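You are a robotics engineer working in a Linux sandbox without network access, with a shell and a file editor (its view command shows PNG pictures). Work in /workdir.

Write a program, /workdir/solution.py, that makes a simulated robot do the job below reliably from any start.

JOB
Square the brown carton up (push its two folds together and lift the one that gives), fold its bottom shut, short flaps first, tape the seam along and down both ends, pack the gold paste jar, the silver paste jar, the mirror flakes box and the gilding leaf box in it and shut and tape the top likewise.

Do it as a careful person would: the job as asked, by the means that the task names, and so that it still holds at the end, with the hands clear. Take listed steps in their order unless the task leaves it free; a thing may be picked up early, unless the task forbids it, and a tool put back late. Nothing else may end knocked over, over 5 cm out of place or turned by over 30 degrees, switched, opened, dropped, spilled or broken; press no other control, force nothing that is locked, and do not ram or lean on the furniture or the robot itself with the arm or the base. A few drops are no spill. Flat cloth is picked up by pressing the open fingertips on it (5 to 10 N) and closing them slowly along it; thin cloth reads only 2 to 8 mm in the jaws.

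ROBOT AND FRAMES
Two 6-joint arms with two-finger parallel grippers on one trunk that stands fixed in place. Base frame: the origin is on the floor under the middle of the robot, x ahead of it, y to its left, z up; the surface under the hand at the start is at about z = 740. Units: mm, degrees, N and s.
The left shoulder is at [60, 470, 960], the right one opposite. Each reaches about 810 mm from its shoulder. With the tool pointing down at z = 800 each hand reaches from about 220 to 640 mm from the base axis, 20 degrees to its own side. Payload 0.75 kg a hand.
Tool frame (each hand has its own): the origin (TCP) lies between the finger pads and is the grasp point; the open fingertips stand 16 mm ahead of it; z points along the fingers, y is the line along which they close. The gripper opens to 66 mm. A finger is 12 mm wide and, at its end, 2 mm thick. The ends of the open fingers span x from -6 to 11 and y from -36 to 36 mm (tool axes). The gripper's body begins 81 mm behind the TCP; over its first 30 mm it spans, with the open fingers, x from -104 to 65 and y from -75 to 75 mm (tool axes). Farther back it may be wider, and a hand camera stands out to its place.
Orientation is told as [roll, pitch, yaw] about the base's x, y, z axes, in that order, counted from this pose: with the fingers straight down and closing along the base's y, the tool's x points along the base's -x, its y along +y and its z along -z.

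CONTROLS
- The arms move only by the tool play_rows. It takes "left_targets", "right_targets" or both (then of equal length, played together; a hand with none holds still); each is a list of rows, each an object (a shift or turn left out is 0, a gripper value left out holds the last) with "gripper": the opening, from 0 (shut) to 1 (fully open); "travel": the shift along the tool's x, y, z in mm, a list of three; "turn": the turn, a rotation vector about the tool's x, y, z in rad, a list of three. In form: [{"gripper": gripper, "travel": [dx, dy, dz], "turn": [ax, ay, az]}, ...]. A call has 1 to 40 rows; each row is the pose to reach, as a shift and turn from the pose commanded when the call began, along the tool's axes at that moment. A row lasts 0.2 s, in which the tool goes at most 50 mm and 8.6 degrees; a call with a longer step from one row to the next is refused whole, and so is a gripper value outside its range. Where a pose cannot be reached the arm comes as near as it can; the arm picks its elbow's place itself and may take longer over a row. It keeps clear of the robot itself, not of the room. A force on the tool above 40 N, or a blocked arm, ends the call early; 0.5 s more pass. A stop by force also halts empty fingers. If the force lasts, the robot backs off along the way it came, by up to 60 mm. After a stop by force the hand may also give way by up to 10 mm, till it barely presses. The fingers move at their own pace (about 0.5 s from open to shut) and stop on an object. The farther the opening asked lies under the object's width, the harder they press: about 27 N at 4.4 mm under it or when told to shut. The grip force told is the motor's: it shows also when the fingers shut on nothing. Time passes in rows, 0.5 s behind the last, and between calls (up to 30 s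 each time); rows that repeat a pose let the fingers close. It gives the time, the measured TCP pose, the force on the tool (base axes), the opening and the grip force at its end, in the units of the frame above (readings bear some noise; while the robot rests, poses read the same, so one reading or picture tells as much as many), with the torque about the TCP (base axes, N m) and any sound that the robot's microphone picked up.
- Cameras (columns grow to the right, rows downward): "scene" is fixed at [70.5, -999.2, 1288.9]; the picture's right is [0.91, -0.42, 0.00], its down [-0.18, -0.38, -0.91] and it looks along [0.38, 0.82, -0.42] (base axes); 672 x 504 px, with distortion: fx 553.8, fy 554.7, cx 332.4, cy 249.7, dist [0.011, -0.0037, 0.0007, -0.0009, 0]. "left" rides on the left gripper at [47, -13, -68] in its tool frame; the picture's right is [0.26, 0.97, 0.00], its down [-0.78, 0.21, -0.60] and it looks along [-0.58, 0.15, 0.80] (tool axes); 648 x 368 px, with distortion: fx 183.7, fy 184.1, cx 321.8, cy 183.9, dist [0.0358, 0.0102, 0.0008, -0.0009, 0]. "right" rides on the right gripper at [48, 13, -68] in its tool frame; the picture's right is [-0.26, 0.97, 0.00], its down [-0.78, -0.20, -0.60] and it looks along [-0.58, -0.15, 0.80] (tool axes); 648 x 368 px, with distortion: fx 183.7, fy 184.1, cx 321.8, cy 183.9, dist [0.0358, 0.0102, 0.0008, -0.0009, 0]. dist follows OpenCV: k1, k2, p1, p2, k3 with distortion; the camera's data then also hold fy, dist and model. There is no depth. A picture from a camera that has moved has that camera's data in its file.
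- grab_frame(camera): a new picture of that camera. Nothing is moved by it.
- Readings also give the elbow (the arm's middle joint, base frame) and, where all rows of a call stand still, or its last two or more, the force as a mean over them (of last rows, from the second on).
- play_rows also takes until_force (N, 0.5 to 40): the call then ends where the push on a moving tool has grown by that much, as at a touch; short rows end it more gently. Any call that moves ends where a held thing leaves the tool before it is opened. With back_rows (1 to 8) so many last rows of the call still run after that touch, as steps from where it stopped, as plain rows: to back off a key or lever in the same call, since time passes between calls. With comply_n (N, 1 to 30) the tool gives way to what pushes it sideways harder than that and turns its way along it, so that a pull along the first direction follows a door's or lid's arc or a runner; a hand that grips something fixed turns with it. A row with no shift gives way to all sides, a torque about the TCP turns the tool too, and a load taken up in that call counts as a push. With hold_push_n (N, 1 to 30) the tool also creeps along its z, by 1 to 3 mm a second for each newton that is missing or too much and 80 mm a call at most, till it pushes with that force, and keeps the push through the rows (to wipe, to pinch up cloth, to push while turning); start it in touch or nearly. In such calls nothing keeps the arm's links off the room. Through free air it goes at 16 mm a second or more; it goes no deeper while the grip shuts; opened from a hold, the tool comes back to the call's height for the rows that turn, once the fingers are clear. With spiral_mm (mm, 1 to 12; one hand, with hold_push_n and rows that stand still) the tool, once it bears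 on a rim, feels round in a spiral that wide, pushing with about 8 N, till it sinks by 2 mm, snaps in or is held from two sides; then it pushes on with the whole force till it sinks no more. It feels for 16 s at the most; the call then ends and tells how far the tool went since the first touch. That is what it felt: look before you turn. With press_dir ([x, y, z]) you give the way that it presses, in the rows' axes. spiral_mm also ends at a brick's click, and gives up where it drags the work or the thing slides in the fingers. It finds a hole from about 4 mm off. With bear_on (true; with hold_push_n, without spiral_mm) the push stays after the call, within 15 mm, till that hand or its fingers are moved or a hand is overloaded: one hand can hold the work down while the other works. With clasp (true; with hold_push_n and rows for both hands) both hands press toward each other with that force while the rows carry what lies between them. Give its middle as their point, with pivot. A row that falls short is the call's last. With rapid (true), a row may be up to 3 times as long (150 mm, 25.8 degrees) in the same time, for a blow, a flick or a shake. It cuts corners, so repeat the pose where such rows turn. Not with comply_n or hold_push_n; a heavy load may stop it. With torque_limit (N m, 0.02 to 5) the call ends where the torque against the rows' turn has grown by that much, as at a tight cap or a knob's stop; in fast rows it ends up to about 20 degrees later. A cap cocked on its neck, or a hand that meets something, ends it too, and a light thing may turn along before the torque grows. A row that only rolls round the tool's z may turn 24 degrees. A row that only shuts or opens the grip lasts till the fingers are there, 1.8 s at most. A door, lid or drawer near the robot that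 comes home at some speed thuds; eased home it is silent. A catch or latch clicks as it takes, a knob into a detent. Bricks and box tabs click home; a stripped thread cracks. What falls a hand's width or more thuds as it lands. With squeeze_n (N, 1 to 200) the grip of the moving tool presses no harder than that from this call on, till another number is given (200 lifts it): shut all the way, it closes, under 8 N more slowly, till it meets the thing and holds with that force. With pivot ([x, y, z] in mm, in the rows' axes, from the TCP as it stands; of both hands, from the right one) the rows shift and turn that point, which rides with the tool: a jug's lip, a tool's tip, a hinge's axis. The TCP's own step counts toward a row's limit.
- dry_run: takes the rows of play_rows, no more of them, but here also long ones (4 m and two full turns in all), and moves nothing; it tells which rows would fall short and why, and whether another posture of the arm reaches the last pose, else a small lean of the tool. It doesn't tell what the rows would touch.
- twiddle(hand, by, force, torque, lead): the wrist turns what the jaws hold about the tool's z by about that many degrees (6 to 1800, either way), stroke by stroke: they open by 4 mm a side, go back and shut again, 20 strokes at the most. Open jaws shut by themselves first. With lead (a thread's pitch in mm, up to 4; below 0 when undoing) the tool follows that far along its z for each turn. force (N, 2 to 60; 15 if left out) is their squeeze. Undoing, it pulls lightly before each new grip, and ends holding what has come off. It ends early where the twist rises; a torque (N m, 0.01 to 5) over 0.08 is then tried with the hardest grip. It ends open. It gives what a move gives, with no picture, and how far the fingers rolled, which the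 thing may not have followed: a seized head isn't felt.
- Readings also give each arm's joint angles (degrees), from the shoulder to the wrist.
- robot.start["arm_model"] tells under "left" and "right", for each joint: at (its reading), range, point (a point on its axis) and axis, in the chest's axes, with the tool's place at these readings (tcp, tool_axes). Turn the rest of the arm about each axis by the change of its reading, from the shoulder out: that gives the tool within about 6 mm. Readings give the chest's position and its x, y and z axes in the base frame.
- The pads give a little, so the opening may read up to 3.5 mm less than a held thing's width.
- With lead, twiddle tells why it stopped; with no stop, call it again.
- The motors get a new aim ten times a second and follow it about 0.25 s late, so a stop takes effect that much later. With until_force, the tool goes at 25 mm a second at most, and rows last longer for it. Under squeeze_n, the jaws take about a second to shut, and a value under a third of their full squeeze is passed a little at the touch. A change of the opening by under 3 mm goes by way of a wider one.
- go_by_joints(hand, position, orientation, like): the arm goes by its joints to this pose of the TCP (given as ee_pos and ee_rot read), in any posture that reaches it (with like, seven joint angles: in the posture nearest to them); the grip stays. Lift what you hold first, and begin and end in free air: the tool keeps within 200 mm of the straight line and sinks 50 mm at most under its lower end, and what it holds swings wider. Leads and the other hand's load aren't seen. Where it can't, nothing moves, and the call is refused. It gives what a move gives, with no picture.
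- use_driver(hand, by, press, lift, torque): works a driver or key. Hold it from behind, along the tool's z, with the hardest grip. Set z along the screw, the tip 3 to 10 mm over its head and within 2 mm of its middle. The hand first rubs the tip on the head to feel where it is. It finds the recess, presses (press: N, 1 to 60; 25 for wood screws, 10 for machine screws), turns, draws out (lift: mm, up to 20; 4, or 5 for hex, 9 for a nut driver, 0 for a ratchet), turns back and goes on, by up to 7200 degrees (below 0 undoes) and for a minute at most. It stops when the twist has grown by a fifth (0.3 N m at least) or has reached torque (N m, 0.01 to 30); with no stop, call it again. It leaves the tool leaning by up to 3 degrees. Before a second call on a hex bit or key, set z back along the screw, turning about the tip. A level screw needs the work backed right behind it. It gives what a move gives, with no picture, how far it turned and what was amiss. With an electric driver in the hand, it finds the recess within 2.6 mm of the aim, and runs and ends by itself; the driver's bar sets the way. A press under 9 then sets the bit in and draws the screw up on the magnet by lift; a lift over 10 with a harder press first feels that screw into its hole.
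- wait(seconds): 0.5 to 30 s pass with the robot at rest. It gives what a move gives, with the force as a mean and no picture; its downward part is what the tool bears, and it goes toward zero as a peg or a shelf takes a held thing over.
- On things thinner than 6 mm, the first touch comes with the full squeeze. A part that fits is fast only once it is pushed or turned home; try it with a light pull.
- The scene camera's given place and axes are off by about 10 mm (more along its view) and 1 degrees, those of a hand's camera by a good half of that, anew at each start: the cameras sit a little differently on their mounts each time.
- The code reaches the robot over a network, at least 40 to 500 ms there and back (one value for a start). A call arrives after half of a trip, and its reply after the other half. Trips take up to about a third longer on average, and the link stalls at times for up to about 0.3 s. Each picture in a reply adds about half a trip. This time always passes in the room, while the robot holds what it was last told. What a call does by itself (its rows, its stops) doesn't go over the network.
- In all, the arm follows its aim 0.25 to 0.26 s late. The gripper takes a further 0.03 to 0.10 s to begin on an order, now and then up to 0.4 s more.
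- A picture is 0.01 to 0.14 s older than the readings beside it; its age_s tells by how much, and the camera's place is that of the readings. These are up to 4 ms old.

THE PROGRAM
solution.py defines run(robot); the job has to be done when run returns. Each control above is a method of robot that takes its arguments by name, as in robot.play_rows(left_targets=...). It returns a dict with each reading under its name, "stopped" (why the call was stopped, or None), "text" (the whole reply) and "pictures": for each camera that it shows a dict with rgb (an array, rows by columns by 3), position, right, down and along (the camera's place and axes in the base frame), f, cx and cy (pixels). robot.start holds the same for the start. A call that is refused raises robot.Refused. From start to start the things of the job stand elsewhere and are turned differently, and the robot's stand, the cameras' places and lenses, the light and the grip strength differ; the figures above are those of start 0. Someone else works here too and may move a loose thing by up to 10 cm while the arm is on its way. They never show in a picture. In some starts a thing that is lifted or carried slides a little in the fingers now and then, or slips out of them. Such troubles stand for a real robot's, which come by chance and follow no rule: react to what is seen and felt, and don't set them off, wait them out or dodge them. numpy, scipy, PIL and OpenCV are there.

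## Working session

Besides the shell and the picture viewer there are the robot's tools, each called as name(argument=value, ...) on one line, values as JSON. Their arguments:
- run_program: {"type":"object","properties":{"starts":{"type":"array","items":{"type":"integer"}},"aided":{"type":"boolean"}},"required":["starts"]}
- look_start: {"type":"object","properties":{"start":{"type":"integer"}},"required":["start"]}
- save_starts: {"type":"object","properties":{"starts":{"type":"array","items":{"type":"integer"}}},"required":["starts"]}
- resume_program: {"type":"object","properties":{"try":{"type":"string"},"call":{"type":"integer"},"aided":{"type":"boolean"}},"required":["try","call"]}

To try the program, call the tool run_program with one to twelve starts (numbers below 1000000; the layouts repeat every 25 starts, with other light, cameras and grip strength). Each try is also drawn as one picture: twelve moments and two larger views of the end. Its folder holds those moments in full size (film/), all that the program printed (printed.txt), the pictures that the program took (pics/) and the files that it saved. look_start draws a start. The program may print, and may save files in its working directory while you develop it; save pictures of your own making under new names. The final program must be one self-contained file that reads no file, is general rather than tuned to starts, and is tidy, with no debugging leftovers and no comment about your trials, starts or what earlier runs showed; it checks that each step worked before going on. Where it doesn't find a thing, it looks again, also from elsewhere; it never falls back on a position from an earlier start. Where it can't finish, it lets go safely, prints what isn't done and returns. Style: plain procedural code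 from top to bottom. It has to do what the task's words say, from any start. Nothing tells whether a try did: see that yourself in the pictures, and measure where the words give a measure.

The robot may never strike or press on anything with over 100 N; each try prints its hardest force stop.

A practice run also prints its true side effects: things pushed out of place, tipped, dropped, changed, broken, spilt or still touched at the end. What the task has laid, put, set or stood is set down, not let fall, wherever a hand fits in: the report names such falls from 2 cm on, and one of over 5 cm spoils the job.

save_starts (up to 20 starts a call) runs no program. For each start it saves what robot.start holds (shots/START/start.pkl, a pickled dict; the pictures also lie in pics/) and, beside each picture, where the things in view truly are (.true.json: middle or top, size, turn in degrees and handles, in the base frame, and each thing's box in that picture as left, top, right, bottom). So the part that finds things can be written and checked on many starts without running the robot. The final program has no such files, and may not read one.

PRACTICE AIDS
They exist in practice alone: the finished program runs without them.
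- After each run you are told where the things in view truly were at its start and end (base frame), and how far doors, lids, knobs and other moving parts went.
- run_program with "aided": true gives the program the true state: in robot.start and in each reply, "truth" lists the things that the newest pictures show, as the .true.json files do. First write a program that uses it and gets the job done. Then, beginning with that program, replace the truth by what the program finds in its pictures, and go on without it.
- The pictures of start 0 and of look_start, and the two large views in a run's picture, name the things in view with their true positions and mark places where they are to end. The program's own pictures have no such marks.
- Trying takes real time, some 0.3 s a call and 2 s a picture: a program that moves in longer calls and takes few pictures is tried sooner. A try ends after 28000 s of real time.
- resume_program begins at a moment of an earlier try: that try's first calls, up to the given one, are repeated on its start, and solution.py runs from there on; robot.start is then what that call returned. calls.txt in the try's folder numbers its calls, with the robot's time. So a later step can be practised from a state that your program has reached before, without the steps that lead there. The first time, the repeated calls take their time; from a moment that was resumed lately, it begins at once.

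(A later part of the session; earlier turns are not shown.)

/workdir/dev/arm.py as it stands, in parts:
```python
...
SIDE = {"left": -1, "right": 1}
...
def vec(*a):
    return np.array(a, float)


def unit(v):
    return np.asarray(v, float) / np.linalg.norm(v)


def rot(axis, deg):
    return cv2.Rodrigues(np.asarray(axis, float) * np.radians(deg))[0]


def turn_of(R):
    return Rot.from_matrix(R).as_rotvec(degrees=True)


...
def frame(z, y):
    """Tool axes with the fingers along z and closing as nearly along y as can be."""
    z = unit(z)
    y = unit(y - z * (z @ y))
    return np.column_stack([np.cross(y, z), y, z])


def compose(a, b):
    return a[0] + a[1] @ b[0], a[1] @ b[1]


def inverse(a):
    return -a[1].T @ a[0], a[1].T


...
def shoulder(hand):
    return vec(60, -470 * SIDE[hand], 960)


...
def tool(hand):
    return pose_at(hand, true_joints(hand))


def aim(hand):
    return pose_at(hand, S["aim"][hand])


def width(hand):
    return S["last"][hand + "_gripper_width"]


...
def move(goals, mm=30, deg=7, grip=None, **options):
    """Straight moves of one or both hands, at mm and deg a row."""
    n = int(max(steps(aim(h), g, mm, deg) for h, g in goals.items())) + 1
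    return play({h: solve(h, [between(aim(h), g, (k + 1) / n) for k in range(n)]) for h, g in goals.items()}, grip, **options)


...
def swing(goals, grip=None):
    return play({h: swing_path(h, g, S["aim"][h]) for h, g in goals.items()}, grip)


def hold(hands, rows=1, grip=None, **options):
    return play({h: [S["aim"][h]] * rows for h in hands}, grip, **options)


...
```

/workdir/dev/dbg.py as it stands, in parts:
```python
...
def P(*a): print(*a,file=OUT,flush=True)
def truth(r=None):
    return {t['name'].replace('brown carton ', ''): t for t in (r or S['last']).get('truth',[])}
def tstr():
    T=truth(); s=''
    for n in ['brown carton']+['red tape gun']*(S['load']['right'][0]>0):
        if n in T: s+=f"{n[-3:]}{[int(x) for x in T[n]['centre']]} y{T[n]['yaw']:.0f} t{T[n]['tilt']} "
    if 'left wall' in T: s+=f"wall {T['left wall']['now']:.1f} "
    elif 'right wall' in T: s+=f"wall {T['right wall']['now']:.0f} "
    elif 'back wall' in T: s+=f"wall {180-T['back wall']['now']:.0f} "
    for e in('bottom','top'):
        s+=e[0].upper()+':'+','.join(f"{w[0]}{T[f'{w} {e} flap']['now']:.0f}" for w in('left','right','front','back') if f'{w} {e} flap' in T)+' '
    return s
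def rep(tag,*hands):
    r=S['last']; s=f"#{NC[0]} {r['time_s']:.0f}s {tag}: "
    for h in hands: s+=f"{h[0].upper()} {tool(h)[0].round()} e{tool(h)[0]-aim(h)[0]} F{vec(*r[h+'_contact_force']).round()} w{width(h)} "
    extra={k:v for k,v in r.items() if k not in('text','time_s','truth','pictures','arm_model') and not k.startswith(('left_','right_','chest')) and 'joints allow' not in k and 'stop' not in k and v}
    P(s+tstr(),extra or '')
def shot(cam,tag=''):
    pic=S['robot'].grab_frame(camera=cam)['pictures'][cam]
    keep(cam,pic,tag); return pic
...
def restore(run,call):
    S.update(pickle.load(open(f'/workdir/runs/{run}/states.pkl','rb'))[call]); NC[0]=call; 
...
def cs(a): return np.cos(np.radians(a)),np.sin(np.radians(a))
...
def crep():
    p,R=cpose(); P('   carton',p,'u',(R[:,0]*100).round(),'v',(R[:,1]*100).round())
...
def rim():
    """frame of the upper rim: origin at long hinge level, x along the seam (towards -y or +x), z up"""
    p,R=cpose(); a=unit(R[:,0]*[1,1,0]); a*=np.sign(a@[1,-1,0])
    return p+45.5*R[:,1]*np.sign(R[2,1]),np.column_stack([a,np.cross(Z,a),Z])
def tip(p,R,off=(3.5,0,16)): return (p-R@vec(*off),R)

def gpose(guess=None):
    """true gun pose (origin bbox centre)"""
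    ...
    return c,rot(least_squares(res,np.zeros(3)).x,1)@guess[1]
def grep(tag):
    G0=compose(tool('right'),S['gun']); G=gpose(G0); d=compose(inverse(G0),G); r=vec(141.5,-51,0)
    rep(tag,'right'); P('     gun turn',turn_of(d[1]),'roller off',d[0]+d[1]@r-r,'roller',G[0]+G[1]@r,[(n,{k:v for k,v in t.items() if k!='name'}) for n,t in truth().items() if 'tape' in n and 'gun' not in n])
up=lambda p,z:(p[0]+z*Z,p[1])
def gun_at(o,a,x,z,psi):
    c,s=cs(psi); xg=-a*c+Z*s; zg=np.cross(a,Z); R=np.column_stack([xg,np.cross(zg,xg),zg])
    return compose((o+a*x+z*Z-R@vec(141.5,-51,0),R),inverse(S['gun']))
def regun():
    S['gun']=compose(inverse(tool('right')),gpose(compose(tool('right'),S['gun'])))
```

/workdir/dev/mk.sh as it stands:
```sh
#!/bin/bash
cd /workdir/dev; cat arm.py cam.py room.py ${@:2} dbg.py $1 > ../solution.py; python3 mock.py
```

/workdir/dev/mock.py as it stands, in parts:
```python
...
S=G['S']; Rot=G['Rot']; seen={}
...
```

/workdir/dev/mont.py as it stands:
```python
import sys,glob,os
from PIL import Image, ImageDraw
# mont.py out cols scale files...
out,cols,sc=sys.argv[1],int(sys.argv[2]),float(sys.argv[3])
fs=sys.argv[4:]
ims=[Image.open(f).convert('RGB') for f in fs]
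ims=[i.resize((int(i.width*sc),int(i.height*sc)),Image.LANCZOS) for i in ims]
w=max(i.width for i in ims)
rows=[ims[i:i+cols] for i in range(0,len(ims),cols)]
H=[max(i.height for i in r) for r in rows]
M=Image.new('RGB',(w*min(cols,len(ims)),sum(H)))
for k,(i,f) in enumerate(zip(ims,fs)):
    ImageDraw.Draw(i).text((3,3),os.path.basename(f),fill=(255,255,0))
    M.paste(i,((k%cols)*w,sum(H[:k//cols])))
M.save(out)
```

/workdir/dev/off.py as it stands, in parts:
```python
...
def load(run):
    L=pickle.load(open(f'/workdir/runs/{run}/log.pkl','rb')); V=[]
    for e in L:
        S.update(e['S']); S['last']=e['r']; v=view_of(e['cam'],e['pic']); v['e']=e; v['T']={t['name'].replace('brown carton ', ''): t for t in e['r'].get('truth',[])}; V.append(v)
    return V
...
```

View /workdir/v/a.png

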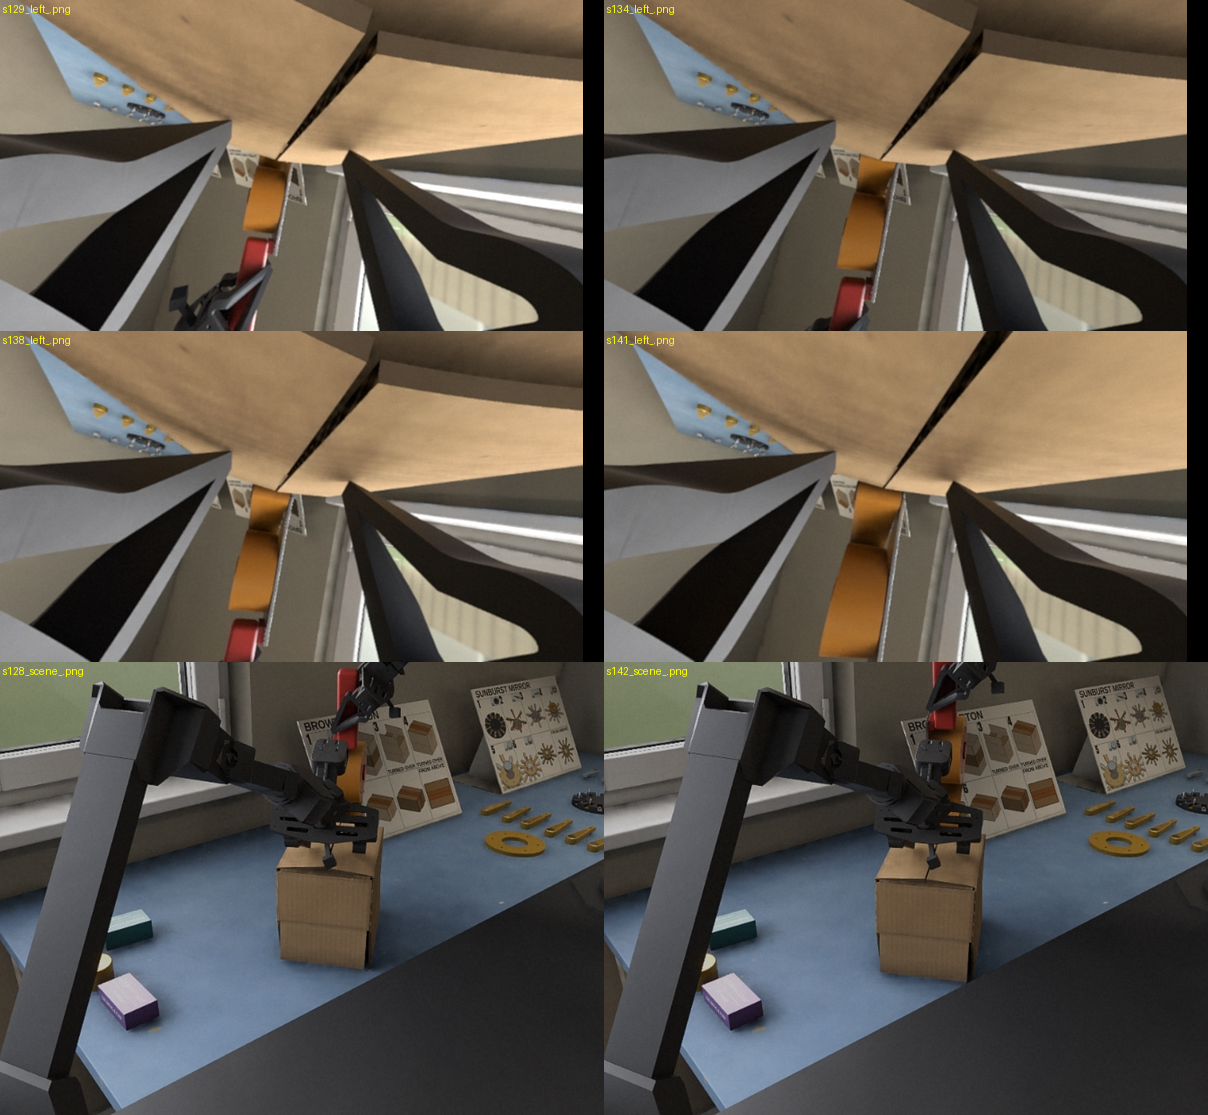

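```bash
cd /workdir/dev; python3 - <<'E'
s=open('dbg.py').read()
s=s.replace("""    for n in ['brown carton']+['red tape gun']*(S['load']['right'][0]>0):""","    for n in ['brown carton']:")
open('dbg.py','w').write(s)
E
cat > e19.py <<'E'
def experiment():
    restore('026_start7',134); B=('left','right'); h='right'
    o,F=vec(407,-117,905.3),rot(Z,-50); a,b=F[:,0],F[:,1]; g=lambda x,z,psi:{h:gun_at(o,a,x,z,psi)}
    c,s=cs(50); RL=frame(a*s-Z*c,b); L=lambda x,z:{'left':tip(o+a*x+z*Z,RL,(9,0,16))}
    move(L(-30,-1),mm=1,push={'left':-16*Z}); hold(['left'],5); rep('pressed','left')
    move(g(113,20,-100),mm=3,push={h:0*Z}); grep('over'); move(g(95,20,-100),mm=3); grep('over'); shot('left')
    move(g(90,11,-100),mm=3,push={h:-8*Z}); grep('top'); move(g(60,11,-100),mm=4); grep('60'); move(g(30,11,-100),mm=4); grep('30'); crep(); shot('left')
    move(g(30,60,-100),mm=4,push={h:0*Z}); grep('raised'); shot('left'); shot('scene')
E
./mk.sh e19.py
```

```text
mock ok
```

resume_program(try="026_start7", call=134, aided=true)

```text
start 7: the program ran to its end; ended at 361 s after 12 calls; force stops 0; side effects: kit carton back bottom is still touched; kit carton front bottom is still touched; kit gun is still touched; picture: runs/027_start7/film.png
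truly, at the start (base frame, mm): brown carton middle [355.0, -29.0, 742.0], turned -97.0 degrees; gold paste jar middle [338.0, 167.0, 758.0], turned 19.0 degrees; brown carton inside top [315.0, -24.0, 813.0], turned -97.0 degrees; silver paste jar middle [446.0, 137.0, 758.0], turned -123.0 degrees; mirror flakes box middle [610.0, 169.0, 757.0], turned 85.0 degrees; gilding leaf box middle [431.0, 245.0, 754.0], turned -179.0 degrees; brown carton left wall middle [358.0, 1.0, 748.0], turned to 2.0 degrees (shut 90.0, open 0.0); brown carton left bottom flap middle [281.0, 10.0, 748.0], turned to 0.0 degrees (shut 90.0, open 0.0); brown carton front bottom flap middle [274.0, -19.0, 742.0], turned to 0.0 degrees (shut 90.0, open 0.0); brown carton left top flap middle [435.0, -8.0, 748.0], turned to 0.0 degrees (shut 90.0, open 0.0); brown carton front top flap middle [435.0, -38.0, 742.0], turned to 0.0 degrees (shut 90.0, open 0.0); brown carton back wall middle [338.0, -167.0, 751.0], turned to 178.0 degrees (shut 90.0, open 0.0); brown carton back bottom flap middle [257.0, -158.0, 751.0], turned to 0.0 degrees (shut 90.0, open 0.0); brown carton back top flap middle [419.0, -177.0, 751.0], turned to 0.0 degrees (shut 90.0, open 0.0)
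truly, at the end (base frame, mm): brown carton middle [353.0, -162.0, 856.0], turned -50.0 degrees; gold paste jar middle [519.0, 256.0, 758.0], turned 19.0 degrees; brown carton inside top [408.0, -115.0, 896.0], turned -50.0 degrees; silver paste jar middle [589.0, 261.0, 758.0], turned -123.0 degrees; mirror flakes box middle [610.0, 169.0, 757.0], turned 85.0 degrees; gilding leaf box middle [431.0, 245.0, 754.0], turned -179.0 degrees; brown carton left bottom flap middle [365.0, -65.0, 898.0], turned to 90.0 degrees (shut 90.0, open 0.0); brown carton front bottom flap middle [380.0, -139.0, 902.0], turned to 90.3 degrees (shut 90.0, open 0.0); brown carton back bottom flap middle [437.0, -93.0, 902.0], turned to 90.3 degrees (shut 90.0, open 0.0); brown carton left wall middle [343.0, -38.0, 856.0], turned to 89.3 degrees (shut 90.0, open 0.0); red tape gun middle [441.0, -159.0, 1112.0], turned -53.0 degrees; brown carton back wall middle [464.0, -70.0, 856.0], turned to 90.7 degrees (shut 90.0, open 0.0); brown carton left top flap middle [343.0, -38.0, 779.0], turned to 0.0 degrees (shut 90.0, open 0.0); brown carton back top flap middle [460.0, -73.0, 775.0], turned to 6.6 degrees (shut 90.0, open 0.0); brown carton front top flap middle [351.0, -163.0, 775.0], turned to -4.3 degrees (shut 90.0, open 0.0)
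truly, parts that move: brown carton left wall turns from 90 (shut) to 0 (open) degrees: 2 at the start, 2 to 89.3 on the way, 89.3 at the end; brown carton left bottom flap turns from 90 (shut) to 0 (open) degrees: 0 at the start, 0 to 90 on the way, 90 at the end; brown carton front bottom flap turns from 90 (shut) to 0 (open) degrees: 0 at the start, 0 to 90.3 on the way, 90.3 at the end; brown carton left top flap turns from 90 (shut) to 0 (open) degrees: 0 at the start, 0 to 0 on the way, 0 at the end; brown carton front top flap turns from 90 (shut) to 0 (open) degrees: 0 at the start, -4.3 to 0 on the way, -4.3 at the end; brown carton back wall turns from 90 (shut) to 0 (open) degrees: 178 at the start, 90.7 to 178 on the way, 90.7 at the end; brown carton back bottom flap turns from 90 (shut) to 0 (open) degrees: 0 at the start, 0 to 90.3 on the way, 90.3 at the end; brown carton back top flap turns from 90 (shut) to 0 (open) degrees: 0 at the start, 0 to 6.6 on the way, 6.6 at the end
```

```bash
cd /workdir; cut -c1-300 runs/027_start7/out.txt; python3 dev/mont.py v/a.png 2 .9 runs/027_start7/s1*left*png runs/027_start7/s1*scene*png
```

```text
#136 348s pressed: L [384. -89. 922.] e[0.1 0.3 0.2] F[ 0. -3. 14.] w65.9 ton[352, -163, 856] y-50 t90 wall 89.3 B:l90,r90,f88,b88 T:l0,b5  
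#137 349s over: R [ 488. -191. 1136.] e[-1.6  2.1 -2.6] F[ 0.  0. -9.] w21.6 ton[352, -163, 856] y-50 t90 wall 89.3 B:l90,r90,f89,b88 T:l0,b5  
     gun turn [ 1.6  0.  -0.5] roller off [-0.6 -1.2 -1.4] roller [ 476.7 -199.4  923.2] []
#138 351s over: R [ 478. -178. 1137.] e[-0.2  0.7 -1.3] F[ 8.  6. -0.] w21.6 ton[352, -163, 856] y-50 t90 wall 89.3 B:l90,r90,f90,b90 T:l0,b5  
     gun turn [-0.1  0.1 -0.4] roller off [-0.2 -0.7 -0.2] roller [ 466.6 -188.2  924.1] []
#140 353s top: R [ 475. -175. 1128.] e[-0.1  0.4 -1.7] F[5. 4. 2.] w21.6 ton[353, -162, 856] y-50 t90 wall 89.3 B:l90,r90,f90,b90 T:l0,b7  {'heard': 'rip'}
     gun turn [1.  0.1 0.2] roller off [ 0.1  1.  -0.6] roller [ 465.1 -186.3  914.7] []
#141 355s 60: R [ 456. -153. 1128.] e[ 0.3 -1.2 -1.6] F[ 2.  1. -0.] w21.6 ton[353, -162, 856] y-50 t90 wall 89.3 B:l90,r90,f90,b90 T:l0,b7  {'heard': 'rip'}
     gun turn [-0.3  0.1 -0.1] roller off [-0.2 -0.1  0.3] roller [ 445.1 -164.2  914.9] []
#142 357s 30: R [ 437. -130. 1128.] e[ 0.3 -1.2 -1.9] F[-5. -7. -3.] w21.6 ton[353, -162, 856] y-50 t90 wall 89.3 B:l90,r90,f90,b90 T:l0,b7  {'heard': 'rip'}
     gun turn [ 2.2 -0.1 -0.3] roller off [-0.5 -0.8 -0.4] roller [ 426.1 -141.5  914.8] []
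   carton [ 408.5 -115.7  856.1] u [ 65. -76.   0.] v [   0.   -0. -100.]
#144 361s raised: R [ 437. -128. 1176.] e[-0.2  1.3 -2. ] F[ -6.  -8. -11.] w21.6 ton[353, -162, 856] y-50 t90 wall 89.3 B:l90,r90,f90,b90 T:l0,b7  
     gun turn [ 0.5  0.2 -0.1] roller off [-0.6 -0.1  0.2] roller [ 423.9 -138.5  964. ] []
real 24 calls 146
```

View /workdir/v/a.png

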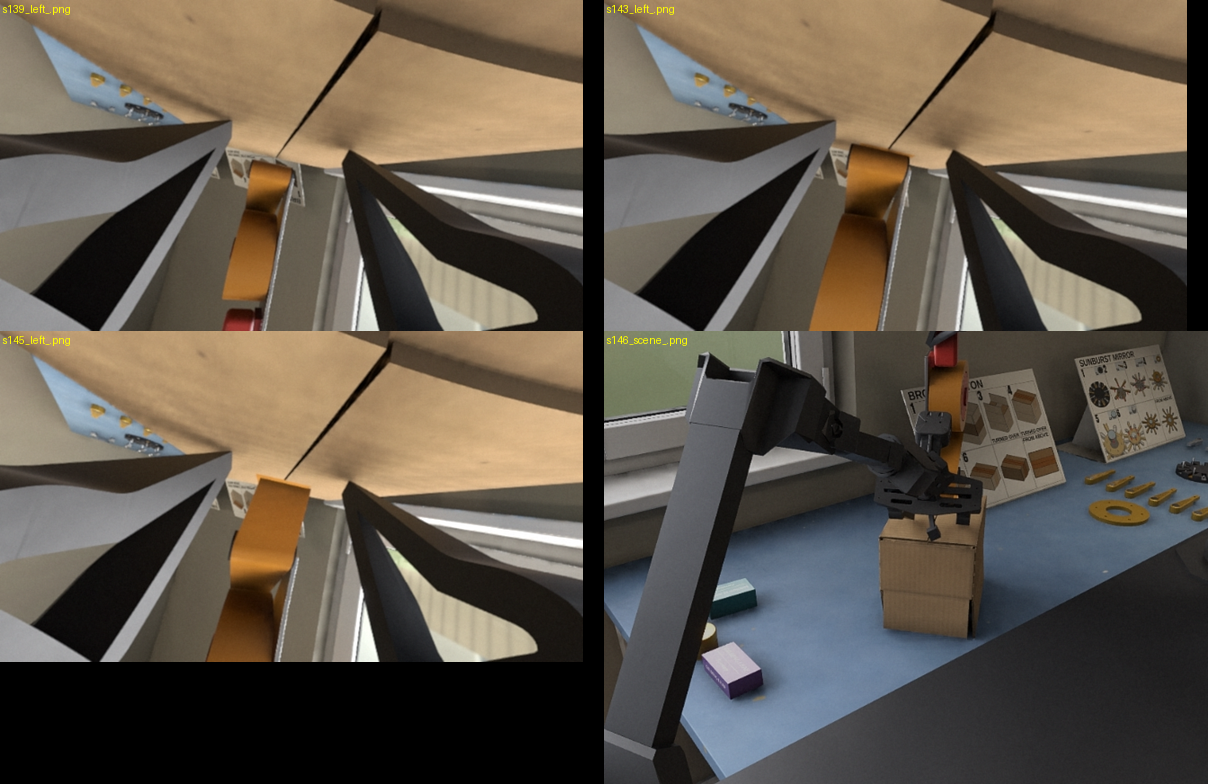

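```bash
cd /workdir/dev; python3 - <<'E'
s=open('dbg.py').read()
i=s.index('def grep(tag)'); j=s.index('up=lambda')
s=s[:i]+'''def grep(tag):
    G0=compose(tool('right'),S['gun']); G=gpose(G0); d=compose(inverse(G0),G); r=vec(141.5,-51,0); o,F=rim(); o=o+3.4*Z; L=S['last']
    P(f"#{NC[0]} {tag}: turn",turn_of(d[1]).round(),'roller',((G[0]+G[1]@r-o)@F).round(),'e',((tool('right')[0]-aim('right')[0])@F).round(),'F',(vec(*L['right_contact_force'])@F).round(),width('right'),tstr(),L.get('heard') or '',[(n,{k:v for k,v in t.items() if k!='name'}) for n,t in truth().items() if 'tape' in n and 'gun' not in n] or '')
'''+s[j:]
open('dbg.py','w').write(s)
E
cat > e20.py <<'E'
def experiment():
    restore('026_start7',129); B=('left','right'); h='right'
    o,F=vec(407.5,-116.5,905.3),rot(Z,-50); a,b=F[:,0],F[:,1]; g=lambda x,z,psi:{h:gun_at(o,a,x,z,psi)}
    c,s=cs(50); RL=frame(a*s-Z*c,b); L=lambda x,z:{'left':tip(o+a*x+z*Z,RL,(9,0,16))}
    move(L(-30,-1),mm=1,push={'left':-16*Z}); z=-60
    for x,f in((113,1),(110,2),(106,3),(102,4),(98,5),(94,6),(92,8)):
        move(g(x,z,-100),mm=3,push={h:-f*a}); z+=4; move(g(x,z,-100),mm=2); grep(f'x{x}')
        if S['last'].get('heard'): break
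    move(g(x,-25,-100),mm=3); grep('roll'); move(g(x,-3,-100),mm=3); grep('corner')
    move(g(109,8,-100),mm=2,push={h:-1*a-2*Z}); grep('round'); move(g(100,11,-100),mm=2,push={h:-6*Z}); grep('top'); shot('left')
    move(g(20,11,-100),mm=5,push={h:-8*Z}); grep('20')
    move(L(-40,30),push={'left':0*Z}); grep('left off'); 
    c,s=cs(50); RL=frame(-Y*s-Z*c,a); L=lambda x,z:{'left':tip(o+a*x+b*55+z*Z,RL,(9,0,16))}
    move(L(-40,50),grip={'left':0}); move(L(20,50)); shot('left'); move(L(20,5)); move(L(20,-1),mm=2,push={'left':-14*Z}); shot('scene')
    move(g(-95,11,-125),mm=5); grep('-95')
E
./mk.sh e20.py
```

```text
  call 152 left joint jump 20 [60. 27. 82. -6. 17. -3.]
mock ok
```

resume_program(try="026_start7", call=129, aided=true)

```text
start 7: the program ran to its end; ended at 383 s after 30 calls; force stops 0; side effects: kit carton back bottom is still touched; kit gun is still touched; picture: runs/028_start7/film.png
truly, at the start (base frame, mm): brown carton middle [355.0, -29.0, 742.0], turned -97.0 degrees; gold paste jar middle [338.0, 167.0, 758.0], turned 19.0 degrees; brown carton inside top [315.0, -24.0, 813.0], turned -97.0 degrees; silver paste jar middle [446.0, 137.0, 758.0], turned -123.0 degrees; mirror flakes box middle [610.0, 169.0, 757.0], turned 85.0 degrees; gilding leaf box middle [431.0, 245.0, 754.0], turned -179.0 degrees; brown carton left wall middle [358.0, 1.0, 748.0], turned to 2.0 degrees (shut 90.0, open 0.0); brown carton left bottom flap middle [281.0, 10.0, 748.0], turned to 0.0 degrees (shut 90.0, open 0.0); brown carton front bottom flap middle [274.0, -19.0, 742.0], turned to 0.0 degrees (shut 90.0, open 0.0); brown carton left top flap middle [435.0, -8.0, 748.0], turned to 0.0 degrees (shut 90.0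, open 0.0); brown carton front top flap middle [435.0, -38.0, 742.0], turned to 0.0 degrees (shut 90.0, open 0.0); brown carton back wall middle [338.0, -167.0, 751.0], turned to 178.0 degrees (shut 90.0, open 0.0); brown carton back bottom flap middle [257.0, -158.0, 751.0], turned to 0.0 degrees (shut 90.0, open 0.0); brown carton back top flap middle [419.0, -177.0, 751.0], turned to 0.0 degrees (shut 90.0, open 0.0)
truly, at the end (base frame, mm): brown carton middle [355.0, -160.0, 856.0], turned -50.0 degrees; gold paste jar middle [519.0, 256.0, 758.0], turned 19.0 degrees; brown carton inside top [409.0, -114.0, 896.0], turned -50.0 degrees; silver paste jar middle [589.0, 261.0, 758.0], turned -123.0 degrees; mirror flakes box middle [610.0, 169.0, 757.0], turned 85.0 degrees; gilding leaf box middle [431.0, 245.0, 754.0], turned -179.0 degrees; brown carton back bottom flap middle [438.0, -91.0, 901.0], turned to 90.3 degrees (shut 90.0, open 0.0); brown carton back wall middle [465.0, -68.0, 856.0], turned to 90.7 degrees (shut 90.0, open 0.0); brown carton front bottom flap middle [382.0, -137.0, 902.0], turned to 90.3 degrees (shut 90.0, open 0.0); brown carton left bottom flap middle [367.0, -64.0, 898.0], turned to 90.0 degrees (shut 90.0, open 0.0); red tape gun middle [316.0, -21.0, 1058.0], turned -60.0 degrees; brown carton left wall middle [344.0, -37.0, 856.0], turned to 89.3 degrees (shut 90.0, open 0.0); brown carton back top flap middle [461.0, -72.0, 775.0], turned to 8.1 degrees (shut 90.0, open 0.0); brown carton left top flap middle [344.0, -37.0, 779.0], turned to 0.0 degrees (shut 90.0, open 0.0); brown carton front top flap middle [352.0, -163.0, 775.0], turned to -5.7 degrees (shut 90.0, open 0.0)
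truly, parts that move: brown carton left wall turns from 90 (shut) to 0 (open) degrees: 2 at the start, 2 to 89.3 on the way, 89.3 at the end; brown carton left bottom flap turns from 90 (shut) to 0 (open) degrees: 0 at the start, 0 to 90 on the way, 90 at the end; brown carton front bottom flap turns from 90 (shut) to 0 (open) degrees: 0 at the start, 0 to 90.3 on the way, 90.3 at the end; brown carton left top flap turns from 90 (shut) to 0 (open) degrees: 0 at the start, 0 to 0 on the way, 0 at the end; brown carton front top flap turns from 90 (shut) to 0 (open) degrees: 0 at the start, -5.7 to 0 on the way, -5.7 at the end; brown carton back wall turns from 90 (shut) to 0 (open) degrees: 178 at the start, 90.7 to 178 on the way, 90.7 at the end; brown carton back bottom flap turns from 90 (shut) to 0 (open) degrees: 0 at the start, 0 to 90.3 on the way, 90.3 at the end; brown carton back top flap turns from 90 (shut) to 0 (open) degrees: 0 at the start, 0 to 8.1 on the way, 8.1 at the end
```

```bash
cd /workdir; cut -c1-300 runs/028_start7/out.txt; python3 dev/mont.py v/a.png 2 .9 runs/028_start7/s1*left*png runs/028_start7/s1*scene*png runs/028_start7/film/11*
```

```text
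#132 x113: turn [-1. -0. -0.] roller [115.  -4. -58.] e [ 1. -0. -4.] F [ 2. -3. -9.] 21.6 ton[352, -163, 856] y-50 t90 wall 89.3 B:l90,r90,f90,b90 T:l0,b5   
#134 x110: turn [2. 0. 1.] roller [117.  -0. -54.] e [ 1.  0. -2.] F [  2.  -0. -10.] 21.6 ton[352, -163, 856] y-50 t90 wall 89.3 B:l90,r90,f90,b90 T:l0,b5   
#136 x106: turn [1. 0. 2.] roller [117.  -0. -50.] e [-0. -0. -3.] F [  2.   1. -10.] 21.6 ton[352, -163, 856] y-50 t90 wall 89.3 B:l90,r90,f90,b90 T:l0,b5   
#138 x102: turn [0. 0. 3.] roller [116.  -1. -47.] e [-1. -0. -3.] F [  3.   0. -10.] 22.0 ton[352, -162, 856] y-50 t90 wall 89.3 B:l90,r90,f90,b90 T:l0,b6   
#140 x98: turn [0. 1. 4.] roller [116.  -1. -42.] e [-1. -0. -3.] F [ 3. -0. -9.] 22.0 ton[352, -162, 856] y-50 t90 wall 89.3 B:l90,r90,f90,b90 T:l0,b6   
#142 x94: turn [-0.  1.  5.] roller [114.  -1. -37.] e [-3.  0. -2.] F [  3.  -1. -10.] 22.3 ton[352, -162, 856] y-50 t90 wall 89.3 B:l90,r90,f90,b90 T:l0,b6   
#144 x92: turn [0. 1. 6.] roller [115.   1. -33.] e [-4.  1. -3.] F [ 3.  1. -9.] 22.3 ton[352, -162, 856] y-50 t90 wall 89.3 B:l90,r90,f90,b90 T:l0,b6   
#145 roll: turn [-0.  0.  6.] roller [115.  -1. -26.] e [-4.  0. -3.] F [  5.   1. -11.] 22.3 ton[352, -162, 856] y-50 t90 wall 89.3 B:l90,r90,f90,b90 T:l0,b6   
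#146 corner: turn [1. 1. 6.] roller [114.   3.  -1.] e [-5.  0.  1.] F [ 4.  1. -7.] 22.3 ton[352, -162, 856] y-50 t90 wall 89.3 B:l90,r90,f90,b90 T:l0,b6  rip 
#147 round: turn [1. 1. 2.] roller [114.   2.   3.] e [-3. -0. -4.] F [-1. -8. -9.] 22.0 ton[352, -162, 856] y-50 t90 wall 89.3 B:l90,r90,f90,b90 T:l0,b6   
#148 top: turn [1. 1. 3.] roller [108.   0.   5.] e [-1. -1. -5.] F [ 1. -7. -8.] 22.0 ton[352, -162, 856] y-50 t90 wall 89.3 B:l90,r90,f90,b90 T:l0,b6   
#150 20: turn [-0.  0.  6.] roller [43. -3. 10.] e [ 1. -1. -1.] F [ 2. -6. -2.] 22.3 ton[353, -161, 856] y-50 t90 wall 89.3 B:l90,r90,f90,b90 T:l0,b7  rip, rip 
#151 left off: turn [-2.  0.  5.] roller [43. -6. 10.] e [ 1. -0. -1.] F [ 3. -7. -3.] 22.0 ton[353, -161, 856] y-50 t90 wall 89.3 B:l90,r90,f90,b90 T:l0,b7   
#159 -95: turn [-6. -5.  4.] roller [-83. -33.  12.] e [-2. -1. -8.] F [ 9. -9. -7.] 21.6 ton[355, -160, 856] y-50 t90 wall 89.3 B:l90,f90,b90 T:l0,r-0,f-6,b8  snap 
real 63 calls 159
```

View /workdir/v/a.png

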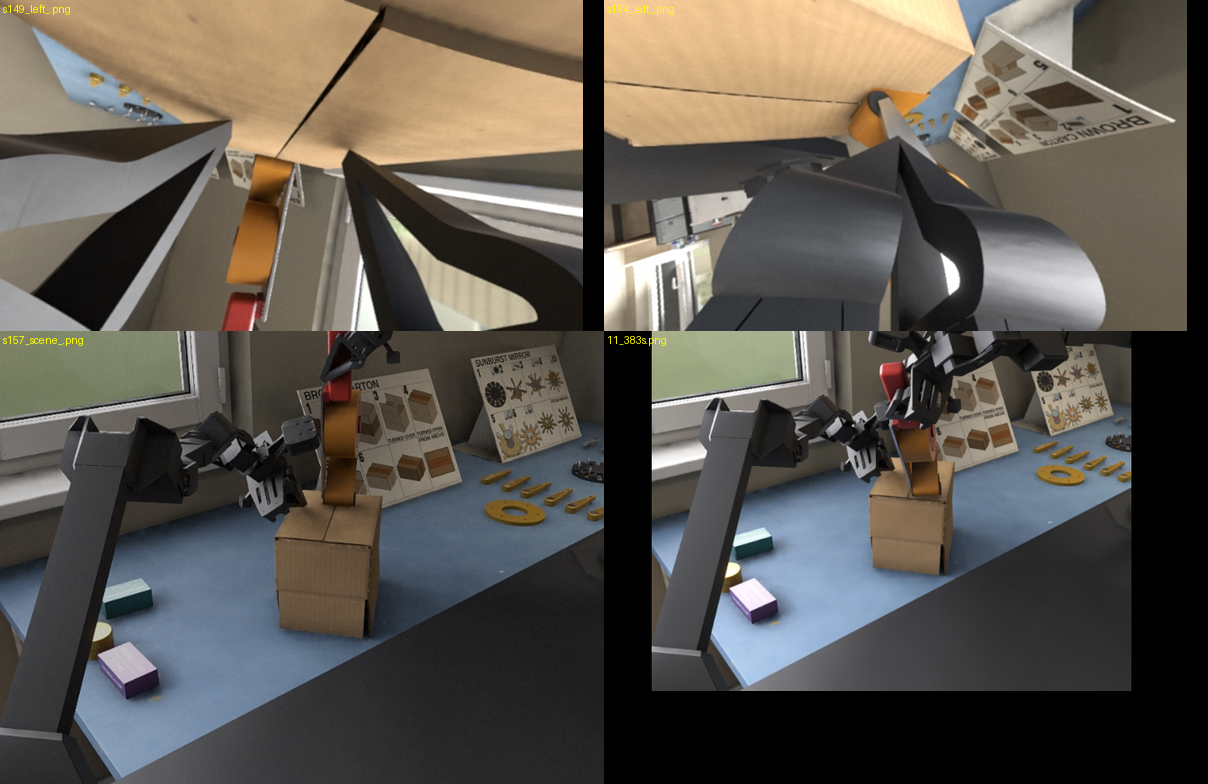

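```bash
cd /workdir; cat > dev/rd.py <<'E'
import pickle,sys
R=pickle.load(open(f'/workdir/runs/{sys.argv[1]}/reads.pkl','rb'))
for k in sorted(R):
    if int(sys.argv[2])<=k<=int(sys.argv[3]):
        r=R[k]; print(k,r['time_s'],r.get('heard'),[(t['centre'],t['yaw'],t['tilt']) for t in r.get('truth',[]) if 'gun' in t['name']],r['left_contact_force'],r['right_contact_force'])
E
python3 dev/rd.py 028_start7 150 159
```

```text
150 365.6 rip, rip [([441.0, -158.0, 1065.0], -50.0, 90)] [-1.1, 1.1, 13.7] [-3.0, -5.3, -2.1]
151 366.6 None [([441.0, -158.0, 1065.0], -50.0, 89)] [3.2, -5.4, -3.3] [-3.4, -6.6, -2.8]
152 369.2 None [([441.0, -158.0, 1065.0], -50.0, 89)] [-8.1, 7.1, 0.3] [-2.2, -5.0, -1.2]
153 370.2 None [([441.0, -157.0, 1065.0], -50.0, 89)] [-9.7, 11.0, -1.9] [-3.7, -4.1, -2.2]
155 371.4 None [([441.0, -157.0, 1065.0], -50.0, 89)] [-1.8, 1.5, 2.3] [-4.6, -4.3, -0.7]
156 372.6 None [([441.0, -157.0, 1065.0], -50.0, 89)] [6.8, -5.7, 13.1] [-3.4, -4.2, -1.5]
158 381.4 rip, rip [([321.0, -27.0, 1059.0], -62.0, 81)] [2.8, -2.1, 12.5] [-1.4, -12.2, -6.9]
159 382.5 snap [([316.0, -21.0, 1058.0], -60.0, 81)] [2.9, -1.9, 11.7] [-0.5, -12.9, -7.3]
```

```bash
cd /workdir/dev; python3 - <<'E'
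s=open('dbg.py').read()
s=s.replace("def gun_at(o,a,x,z,psi):","def gun_at(o,a,x,z,psi,slop=0):")
s=s.replace("R),inverse(S['gun']))\n","R),inverse(compose(S['gun'],(vec(-56,-17,0)-rot(Z,slop)@vec(-56,-17,0),rot(Z,slop)))))\n")
s=s.replace("width('right'),tstr(),","width('right'),o.round(),tstr().split('B:')[1],")
open('dbg.py','w').write(s)
E
cat > e21.py <<'E'
def experiment():
    restore('028_start7',154); B=('left','right'); h='right'
    o,F=vec(408.5,-115.7,905.3),rot(Z,-50); a,b=F[:,0],F[:,1]; g=lambda *k:{h:gun_at(o,a,*k)}
    c,s=cs(62); RL=frame(-Y*s-Z*c,X); L=lambda x,z:{'left':tip(o+a*x+b*58+z*Z,RL,(9,0,16))}
    move(L(0,8)); move(L(0,-1),mm=2,push={'left':-16*Z})
    move(g(-20,11,-106,6),mm=6); grep('-20'); move(g(-85,11,-106,6),mm=6); grep('-85'); shot('left')
    move(g(-90,11,-120,6),mm=10,deg=3); grep('lean'); move(g(-98,11,-140,6),mm=10,deg=3); grep('lean')
    move(g(-100,12,-140,-6),mm=5,deg=2,push={h:0*Z}); grep('hang'); shot('scene')
    move(g(-113,8,-140,-6),mm=3); move(g(-116,-2,-140,-6),mm=3); grep('corner')
    move(g(-114,-10,-142,-6),mm=3,push={h:5*a}); grep('wall'); move(g(-114,-35,-142,-6),mm=3); grep('wall'); move(g(-114,-62,-142,-6),mm=3); grep('wall'); shot('scene')
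    for psi in(-135,-130,-125,-120,-112):
        move(g(-114-max(0,psi+132)*.44,-62,psi,-6),mm=6,deg=2); grep(f'cut{psi}')
    shot('scene'); move(g(-150,-50,-112,-6),mm=6,push={h:0*Z}); grep('away'); shot('scene')
E
./mk.sh e21.py
```

```text
mock ok
```

resume_program(try="028_start7", call=154, aided=true)

```text
start 7: the program ran to its end; ended at 405 s after 23 calls; force stops 0; side effects: kit carton back bottom is still touched; kit gun is still touched; picture: runs/029_start7/film.png
truly, at the start (base frame, mm): brown carton middle [355.0, -29.0, 742.0], turned -97.0 degrees; gold paste jar middle [338.0, 167.0, 758.0], turned 19.0 degrees; brown carton inside top [315.0, -24.0, 813.0], turned -97.0 degrees; silver paste jar middle [446.0, 137.0, 758.0], turned -123.0 degrees; mirror flakes box middle [610.0, 169.0, 757.0], turned 85.0 degrees; gilding leaf box middle [431.0, 245.0, 754.0], turned -179.0 degrees; brown carton left wall middle [358.0, 1.0, 748.0], turned to 2.0 degrees (shut 90.0, open 0.0); brown carton left bottom flap middle [281.0, 10.0, 748.0], turned to 0.0 degrees (shut 90.0, open 0.0); brown carton front bottom flap middle [274.0, -19.0, 742.0], turned to 0.0 degrees (shut 90.0, open 0.0); brown carton left top flap middle [435.0, -8.0, 748.0], turned to 0.0 degrees (shut 90.0, open 0.0); brown carton front top flap middle [435.0, -38.0, 742.0], turned to 0.0 degrees (shut 90.0, open 0.0); brown carton back wall middle [338.0, -167.0, 751.0], turned to 178.0 degrees (shut 90.0, open 0.0); brown carton back bottom flap middle [257.0, -158.0, 751.0], turned to 0.0 degrees (shut 90.0, open 0.0); brown carton back top flap middle [419.0, -177.0, 751.0], turned to 0.0 degrees (shut 90.0, open 0.0)
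truly, at the end (base frame, mm): brown carton middle [376.0, -181.0, 856.0], turned -45.0 degrees; gold paste jar middle [519.0, 256.0, 758.0], turned 19.0 degrees; silver paste jar middle [589.0, 261.0, 758.0], turned -123.0 degrees; mirror flakes box middle [610.0, 169.0, 757.0], turned 85.0 degrees; gilding leaf box middle [431.0, 245.0, 754.0], turned -179.0 degrees; brown carton back bottom flap middle [454.0, -105.0, 901.0], turned to 90.3 degrees (shut 90.0, open 0.0); brown carton back wall middle [479.0, -80.0, 855.0], turned to 90.7 degrees (shut 90.0, open 0.0); brown carton left bottom flap middle [381.0, -84.0, 897.0], turned to 90.0 degrees (shut 90.0, open 0.0); red tape gun middle [298.0, -4.0, 1007.0], turned -72.0 degrees; brown carton front bottom flap middle [402.0, -156.0, 901.0], turned to 90.2 degrees (shut 90.0, open 0.0); brown carton left wall middle [355.0, -59.0, 856.0], turned to 89.3 degrees (shut 90.0, open 0.0); brown carton back top flap middle [473.0, -86.0, 775.0], turned to 11.8 degrees (shut 90.0, open 0.0); brown carton left top flap middle [355.0, -59.0, 778.0], turned to 0.0 degrees (shut 90.0, open 0.0); brown carton front top flap middle [373.0, -184.0, 775.0], turned to -6.1 degrees (shut 90.0, open 0.0)
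truly, parts that move: brown carton left wall turns from 90 (shut) to 0 (open) degrees: 2 at the start, 2 to 89.3 on the way, 89.3 at the end; brown carton left bottom flap turns from 90 (shut) to 0 (open) degrees: 0 at the start, 0 to 90 on the way, 90 at the end; brown carton front bottom flap turns from 90 (shut) to 0 (open) degrees: 0 at the start, 0 to 90.3 on the way, 90.2 at the end; brown carton left top flap turns from 90 (shut) to 0 (open) degrees: 0 at the start, 0 to 0 on the way, 0 at the end; brown carton front top flap turns from 90 (shut) to 0 (open) degrees: 0 at the start, -6.1 to 0 on the way, -6.1 at the end; brown carton back wall turns from 90 (shut) to 0 (open) degrees: 178 at the start, 90.7 to 178 on the way, 90.7 at the end; brown carton back bottom flap turns from 90 (shut) to 0 (open) degrees: 0 at the start, 0 to 90.3 on the way, 90.3 at the end; brown carton back top flap turns from 90 (shut) to 0 (open) degrees: 0 at the start, 0 to 11.8 on the way, 11.8 at the end
```

```bash
cd /workdir; cut -c1-300 runs/029_start7/out.txt; python3 dev/mont.py v/a.png 2 .9 runs/029_start7/s1*scene*png
```

```text
#157 -20: turn [-1.  0.  5.] roller [-17.  -2.  10.] e [ 3. -0.  1.] F [ 4. -9. -2.] 22.0 [ 409. -115.  905.] l90,f90,b90 T:l0,f-5,b7  rip, rip 
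#158 -85: turn [-1.  0.  6.] roller [-80.  -2.  10.] e [ 2. -0.  0.] F [ 5. -8. -1.] 22.0 [ 409. -115.  905.] l90,f90,b90 T:l0,f-5,b7  rip, rip 
#160 lean: turn [-2. -0.  6.] roller [-85.  -3.  10.] e [ 2. -0. -0.] F [ 7. -8. -3.] 22.0 [ 409. -115.  905.] l90,f90,b90 T:l0,f-5,b8  rip 
#161 lean: turn [-2.  0.  6.] roller [-93.  -5.  11.] e [ 1. -0. -2.] F [ 11. -11.  -4.] 22.0 [ 410. -114.  905.] l90,f90,b90 T:l0,f-6,b8   
#162 hang: turn [ 0.  1. -2.] roller [-92.  -1.  16.] e [-1. -1. -1.] F [ 14. -12.  -8.] 22.0 [ 410. -114.  905.] l90,f90,b90 T:l0,f-6,b8   
#165 corner: turn [ 1.  0. -3.] roller [-108.   -1.    3.] e [-3. -1. -0.] F [-5.  3.  2.] 21.6 [ 410. -114.  905.] l90,f90,b90 T:l0,f-6,b8   
#166 wall: turn [ 1. -1. -3.] roller [-108.   -2.    4.] e [-4. -2.  8.] F [  6. -10.  -0.] 22.0 [ 410. -114.  905.] l90,f90,b90 T:l0,f-6,b8   
#167 wall: turn [ 2. -2. -1.] roller [-107.   -2.    4.] e [-4. -4. 31.] F [-21.  11.  11.] 21.6 [ 410. -114.  905.] l90,f90,b90 T:l0,f-6,b8   
#168 wall: turn [ 0. -3.  6.] roller [-110.   -1.    2.] e [-9. -2. 24.] F [-15.   6.  14.] 22.7 [ 425. -128.  905.] l90,f90,b90 T:l0,f-6,b11   
#170 cut-135: turn [-4. -4.  7.] roller [-107.   -6.    5.] e [-6. -2. 32.] F [-19.  11.  11.] 23.0 [ 427. -131.  905.] l90,f90,b90 T:l0,f-6,b12   
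#171 cut-130: turn [-3. -6.  7.] roller [-107.   -8.    5.] e [-6. -3. 36.] F [-17.   9.  12.] 23.0 [ 427. -131.  904.] l90,f90,b90 T:l0,f-6,b12   
#172 cut-125: turn [-5. -6.  7.] roller [-107.   -8.    5.] e [-5. -3. 41.] F [-16.   9.  15.] 22.7 [ 427. -131.  904.] l90,f90,b90 T:l0,f-6,b12   
#173 cut-120: turn [-6. -7.  6.] roller [-107.   -9.    6.] e [-1. -2. 46.] F [-12.   6.  16.] 22.3 [ 427. -131.  904.] l90,f90,b90 T:l0,f-6,b12   
#174 cut-112: turn [-3. -9. -5.] roller [-141.  -26.  -56.] e [8. 2. 1.] F [-8. 11. -2.] 20.9 [ 428. -130.  905.] l90,f90,b90 T:l0,f-6,b12   
#176 away: turn [-3. -9. -5.] roller [-178.  -26.  -47.] e [-0. -0. -2.] F [ 8. -9. -8.] 20.9 [ 428. -130.  905.] l90,f90,b90 T:l0,f-6,b12   
real 51 calls 177
```

View /workdir/v/a.png

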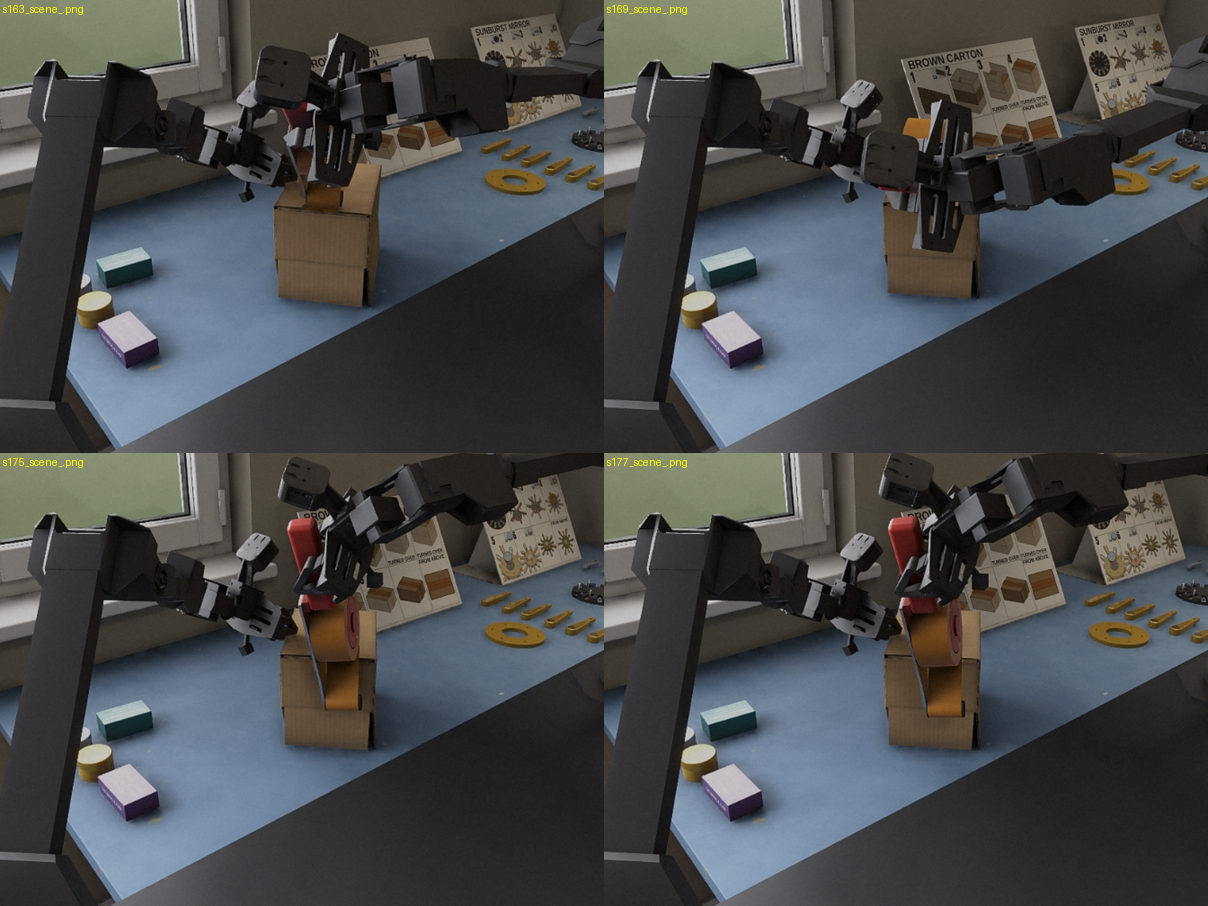

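```bash
cd /workdir/dev; cat >> dbg.py <<'E'
def look(h,eye,at,tag='',upv=None):
    """camera at eye looking at a point, which shows in the finger-free part"""
    d=unit(at-eye); y=unit(np.cross(Z,d*[1,1,0]+1e-3*(eye-shoulder(h))*[1,1,0])); R=frame(d,y)@rot(Y,20)
    swing({h:(eye-R@vec(48,13*SIDE[h],-68),R)},{h:1}); return shot(h,tag)
E
cat > e22.py <<'E'
def experiment():
    restore('029_start7',177); B=('left','right'); h='right'
    o,F=vec(428,-130,905.3),rot(Z,-45); a,b=F[:,0],F[:,1]; g=lambda *k:{h:gun_at(o,a,*k)}
    move({'left':(aim('left')[0]+vec(0,30,30),aim('left')[1])},push={'left':0*Z})
    look('left',o+vec(10,190,60),o-a*90); look('left',o+vec(50,90,130),o); grep('x')
E
./mk.sh e22.py
```

```text
EXC
  return play({h: swing_path(h, g, S["aim"][h]) for h, g in goals.items()}, grip)
                    ~~~~~~~~~~^^^^^^^^^^^^^^^^^^^
  File "/workdir/solution.py", line 240, in swing_path
    raise Trouble(f"the {hand} hand can't reach {np.round(goal[0])}")
Trouble: the left hand can't reach [ 468. -103.  980.]

real 0 calls 180
```

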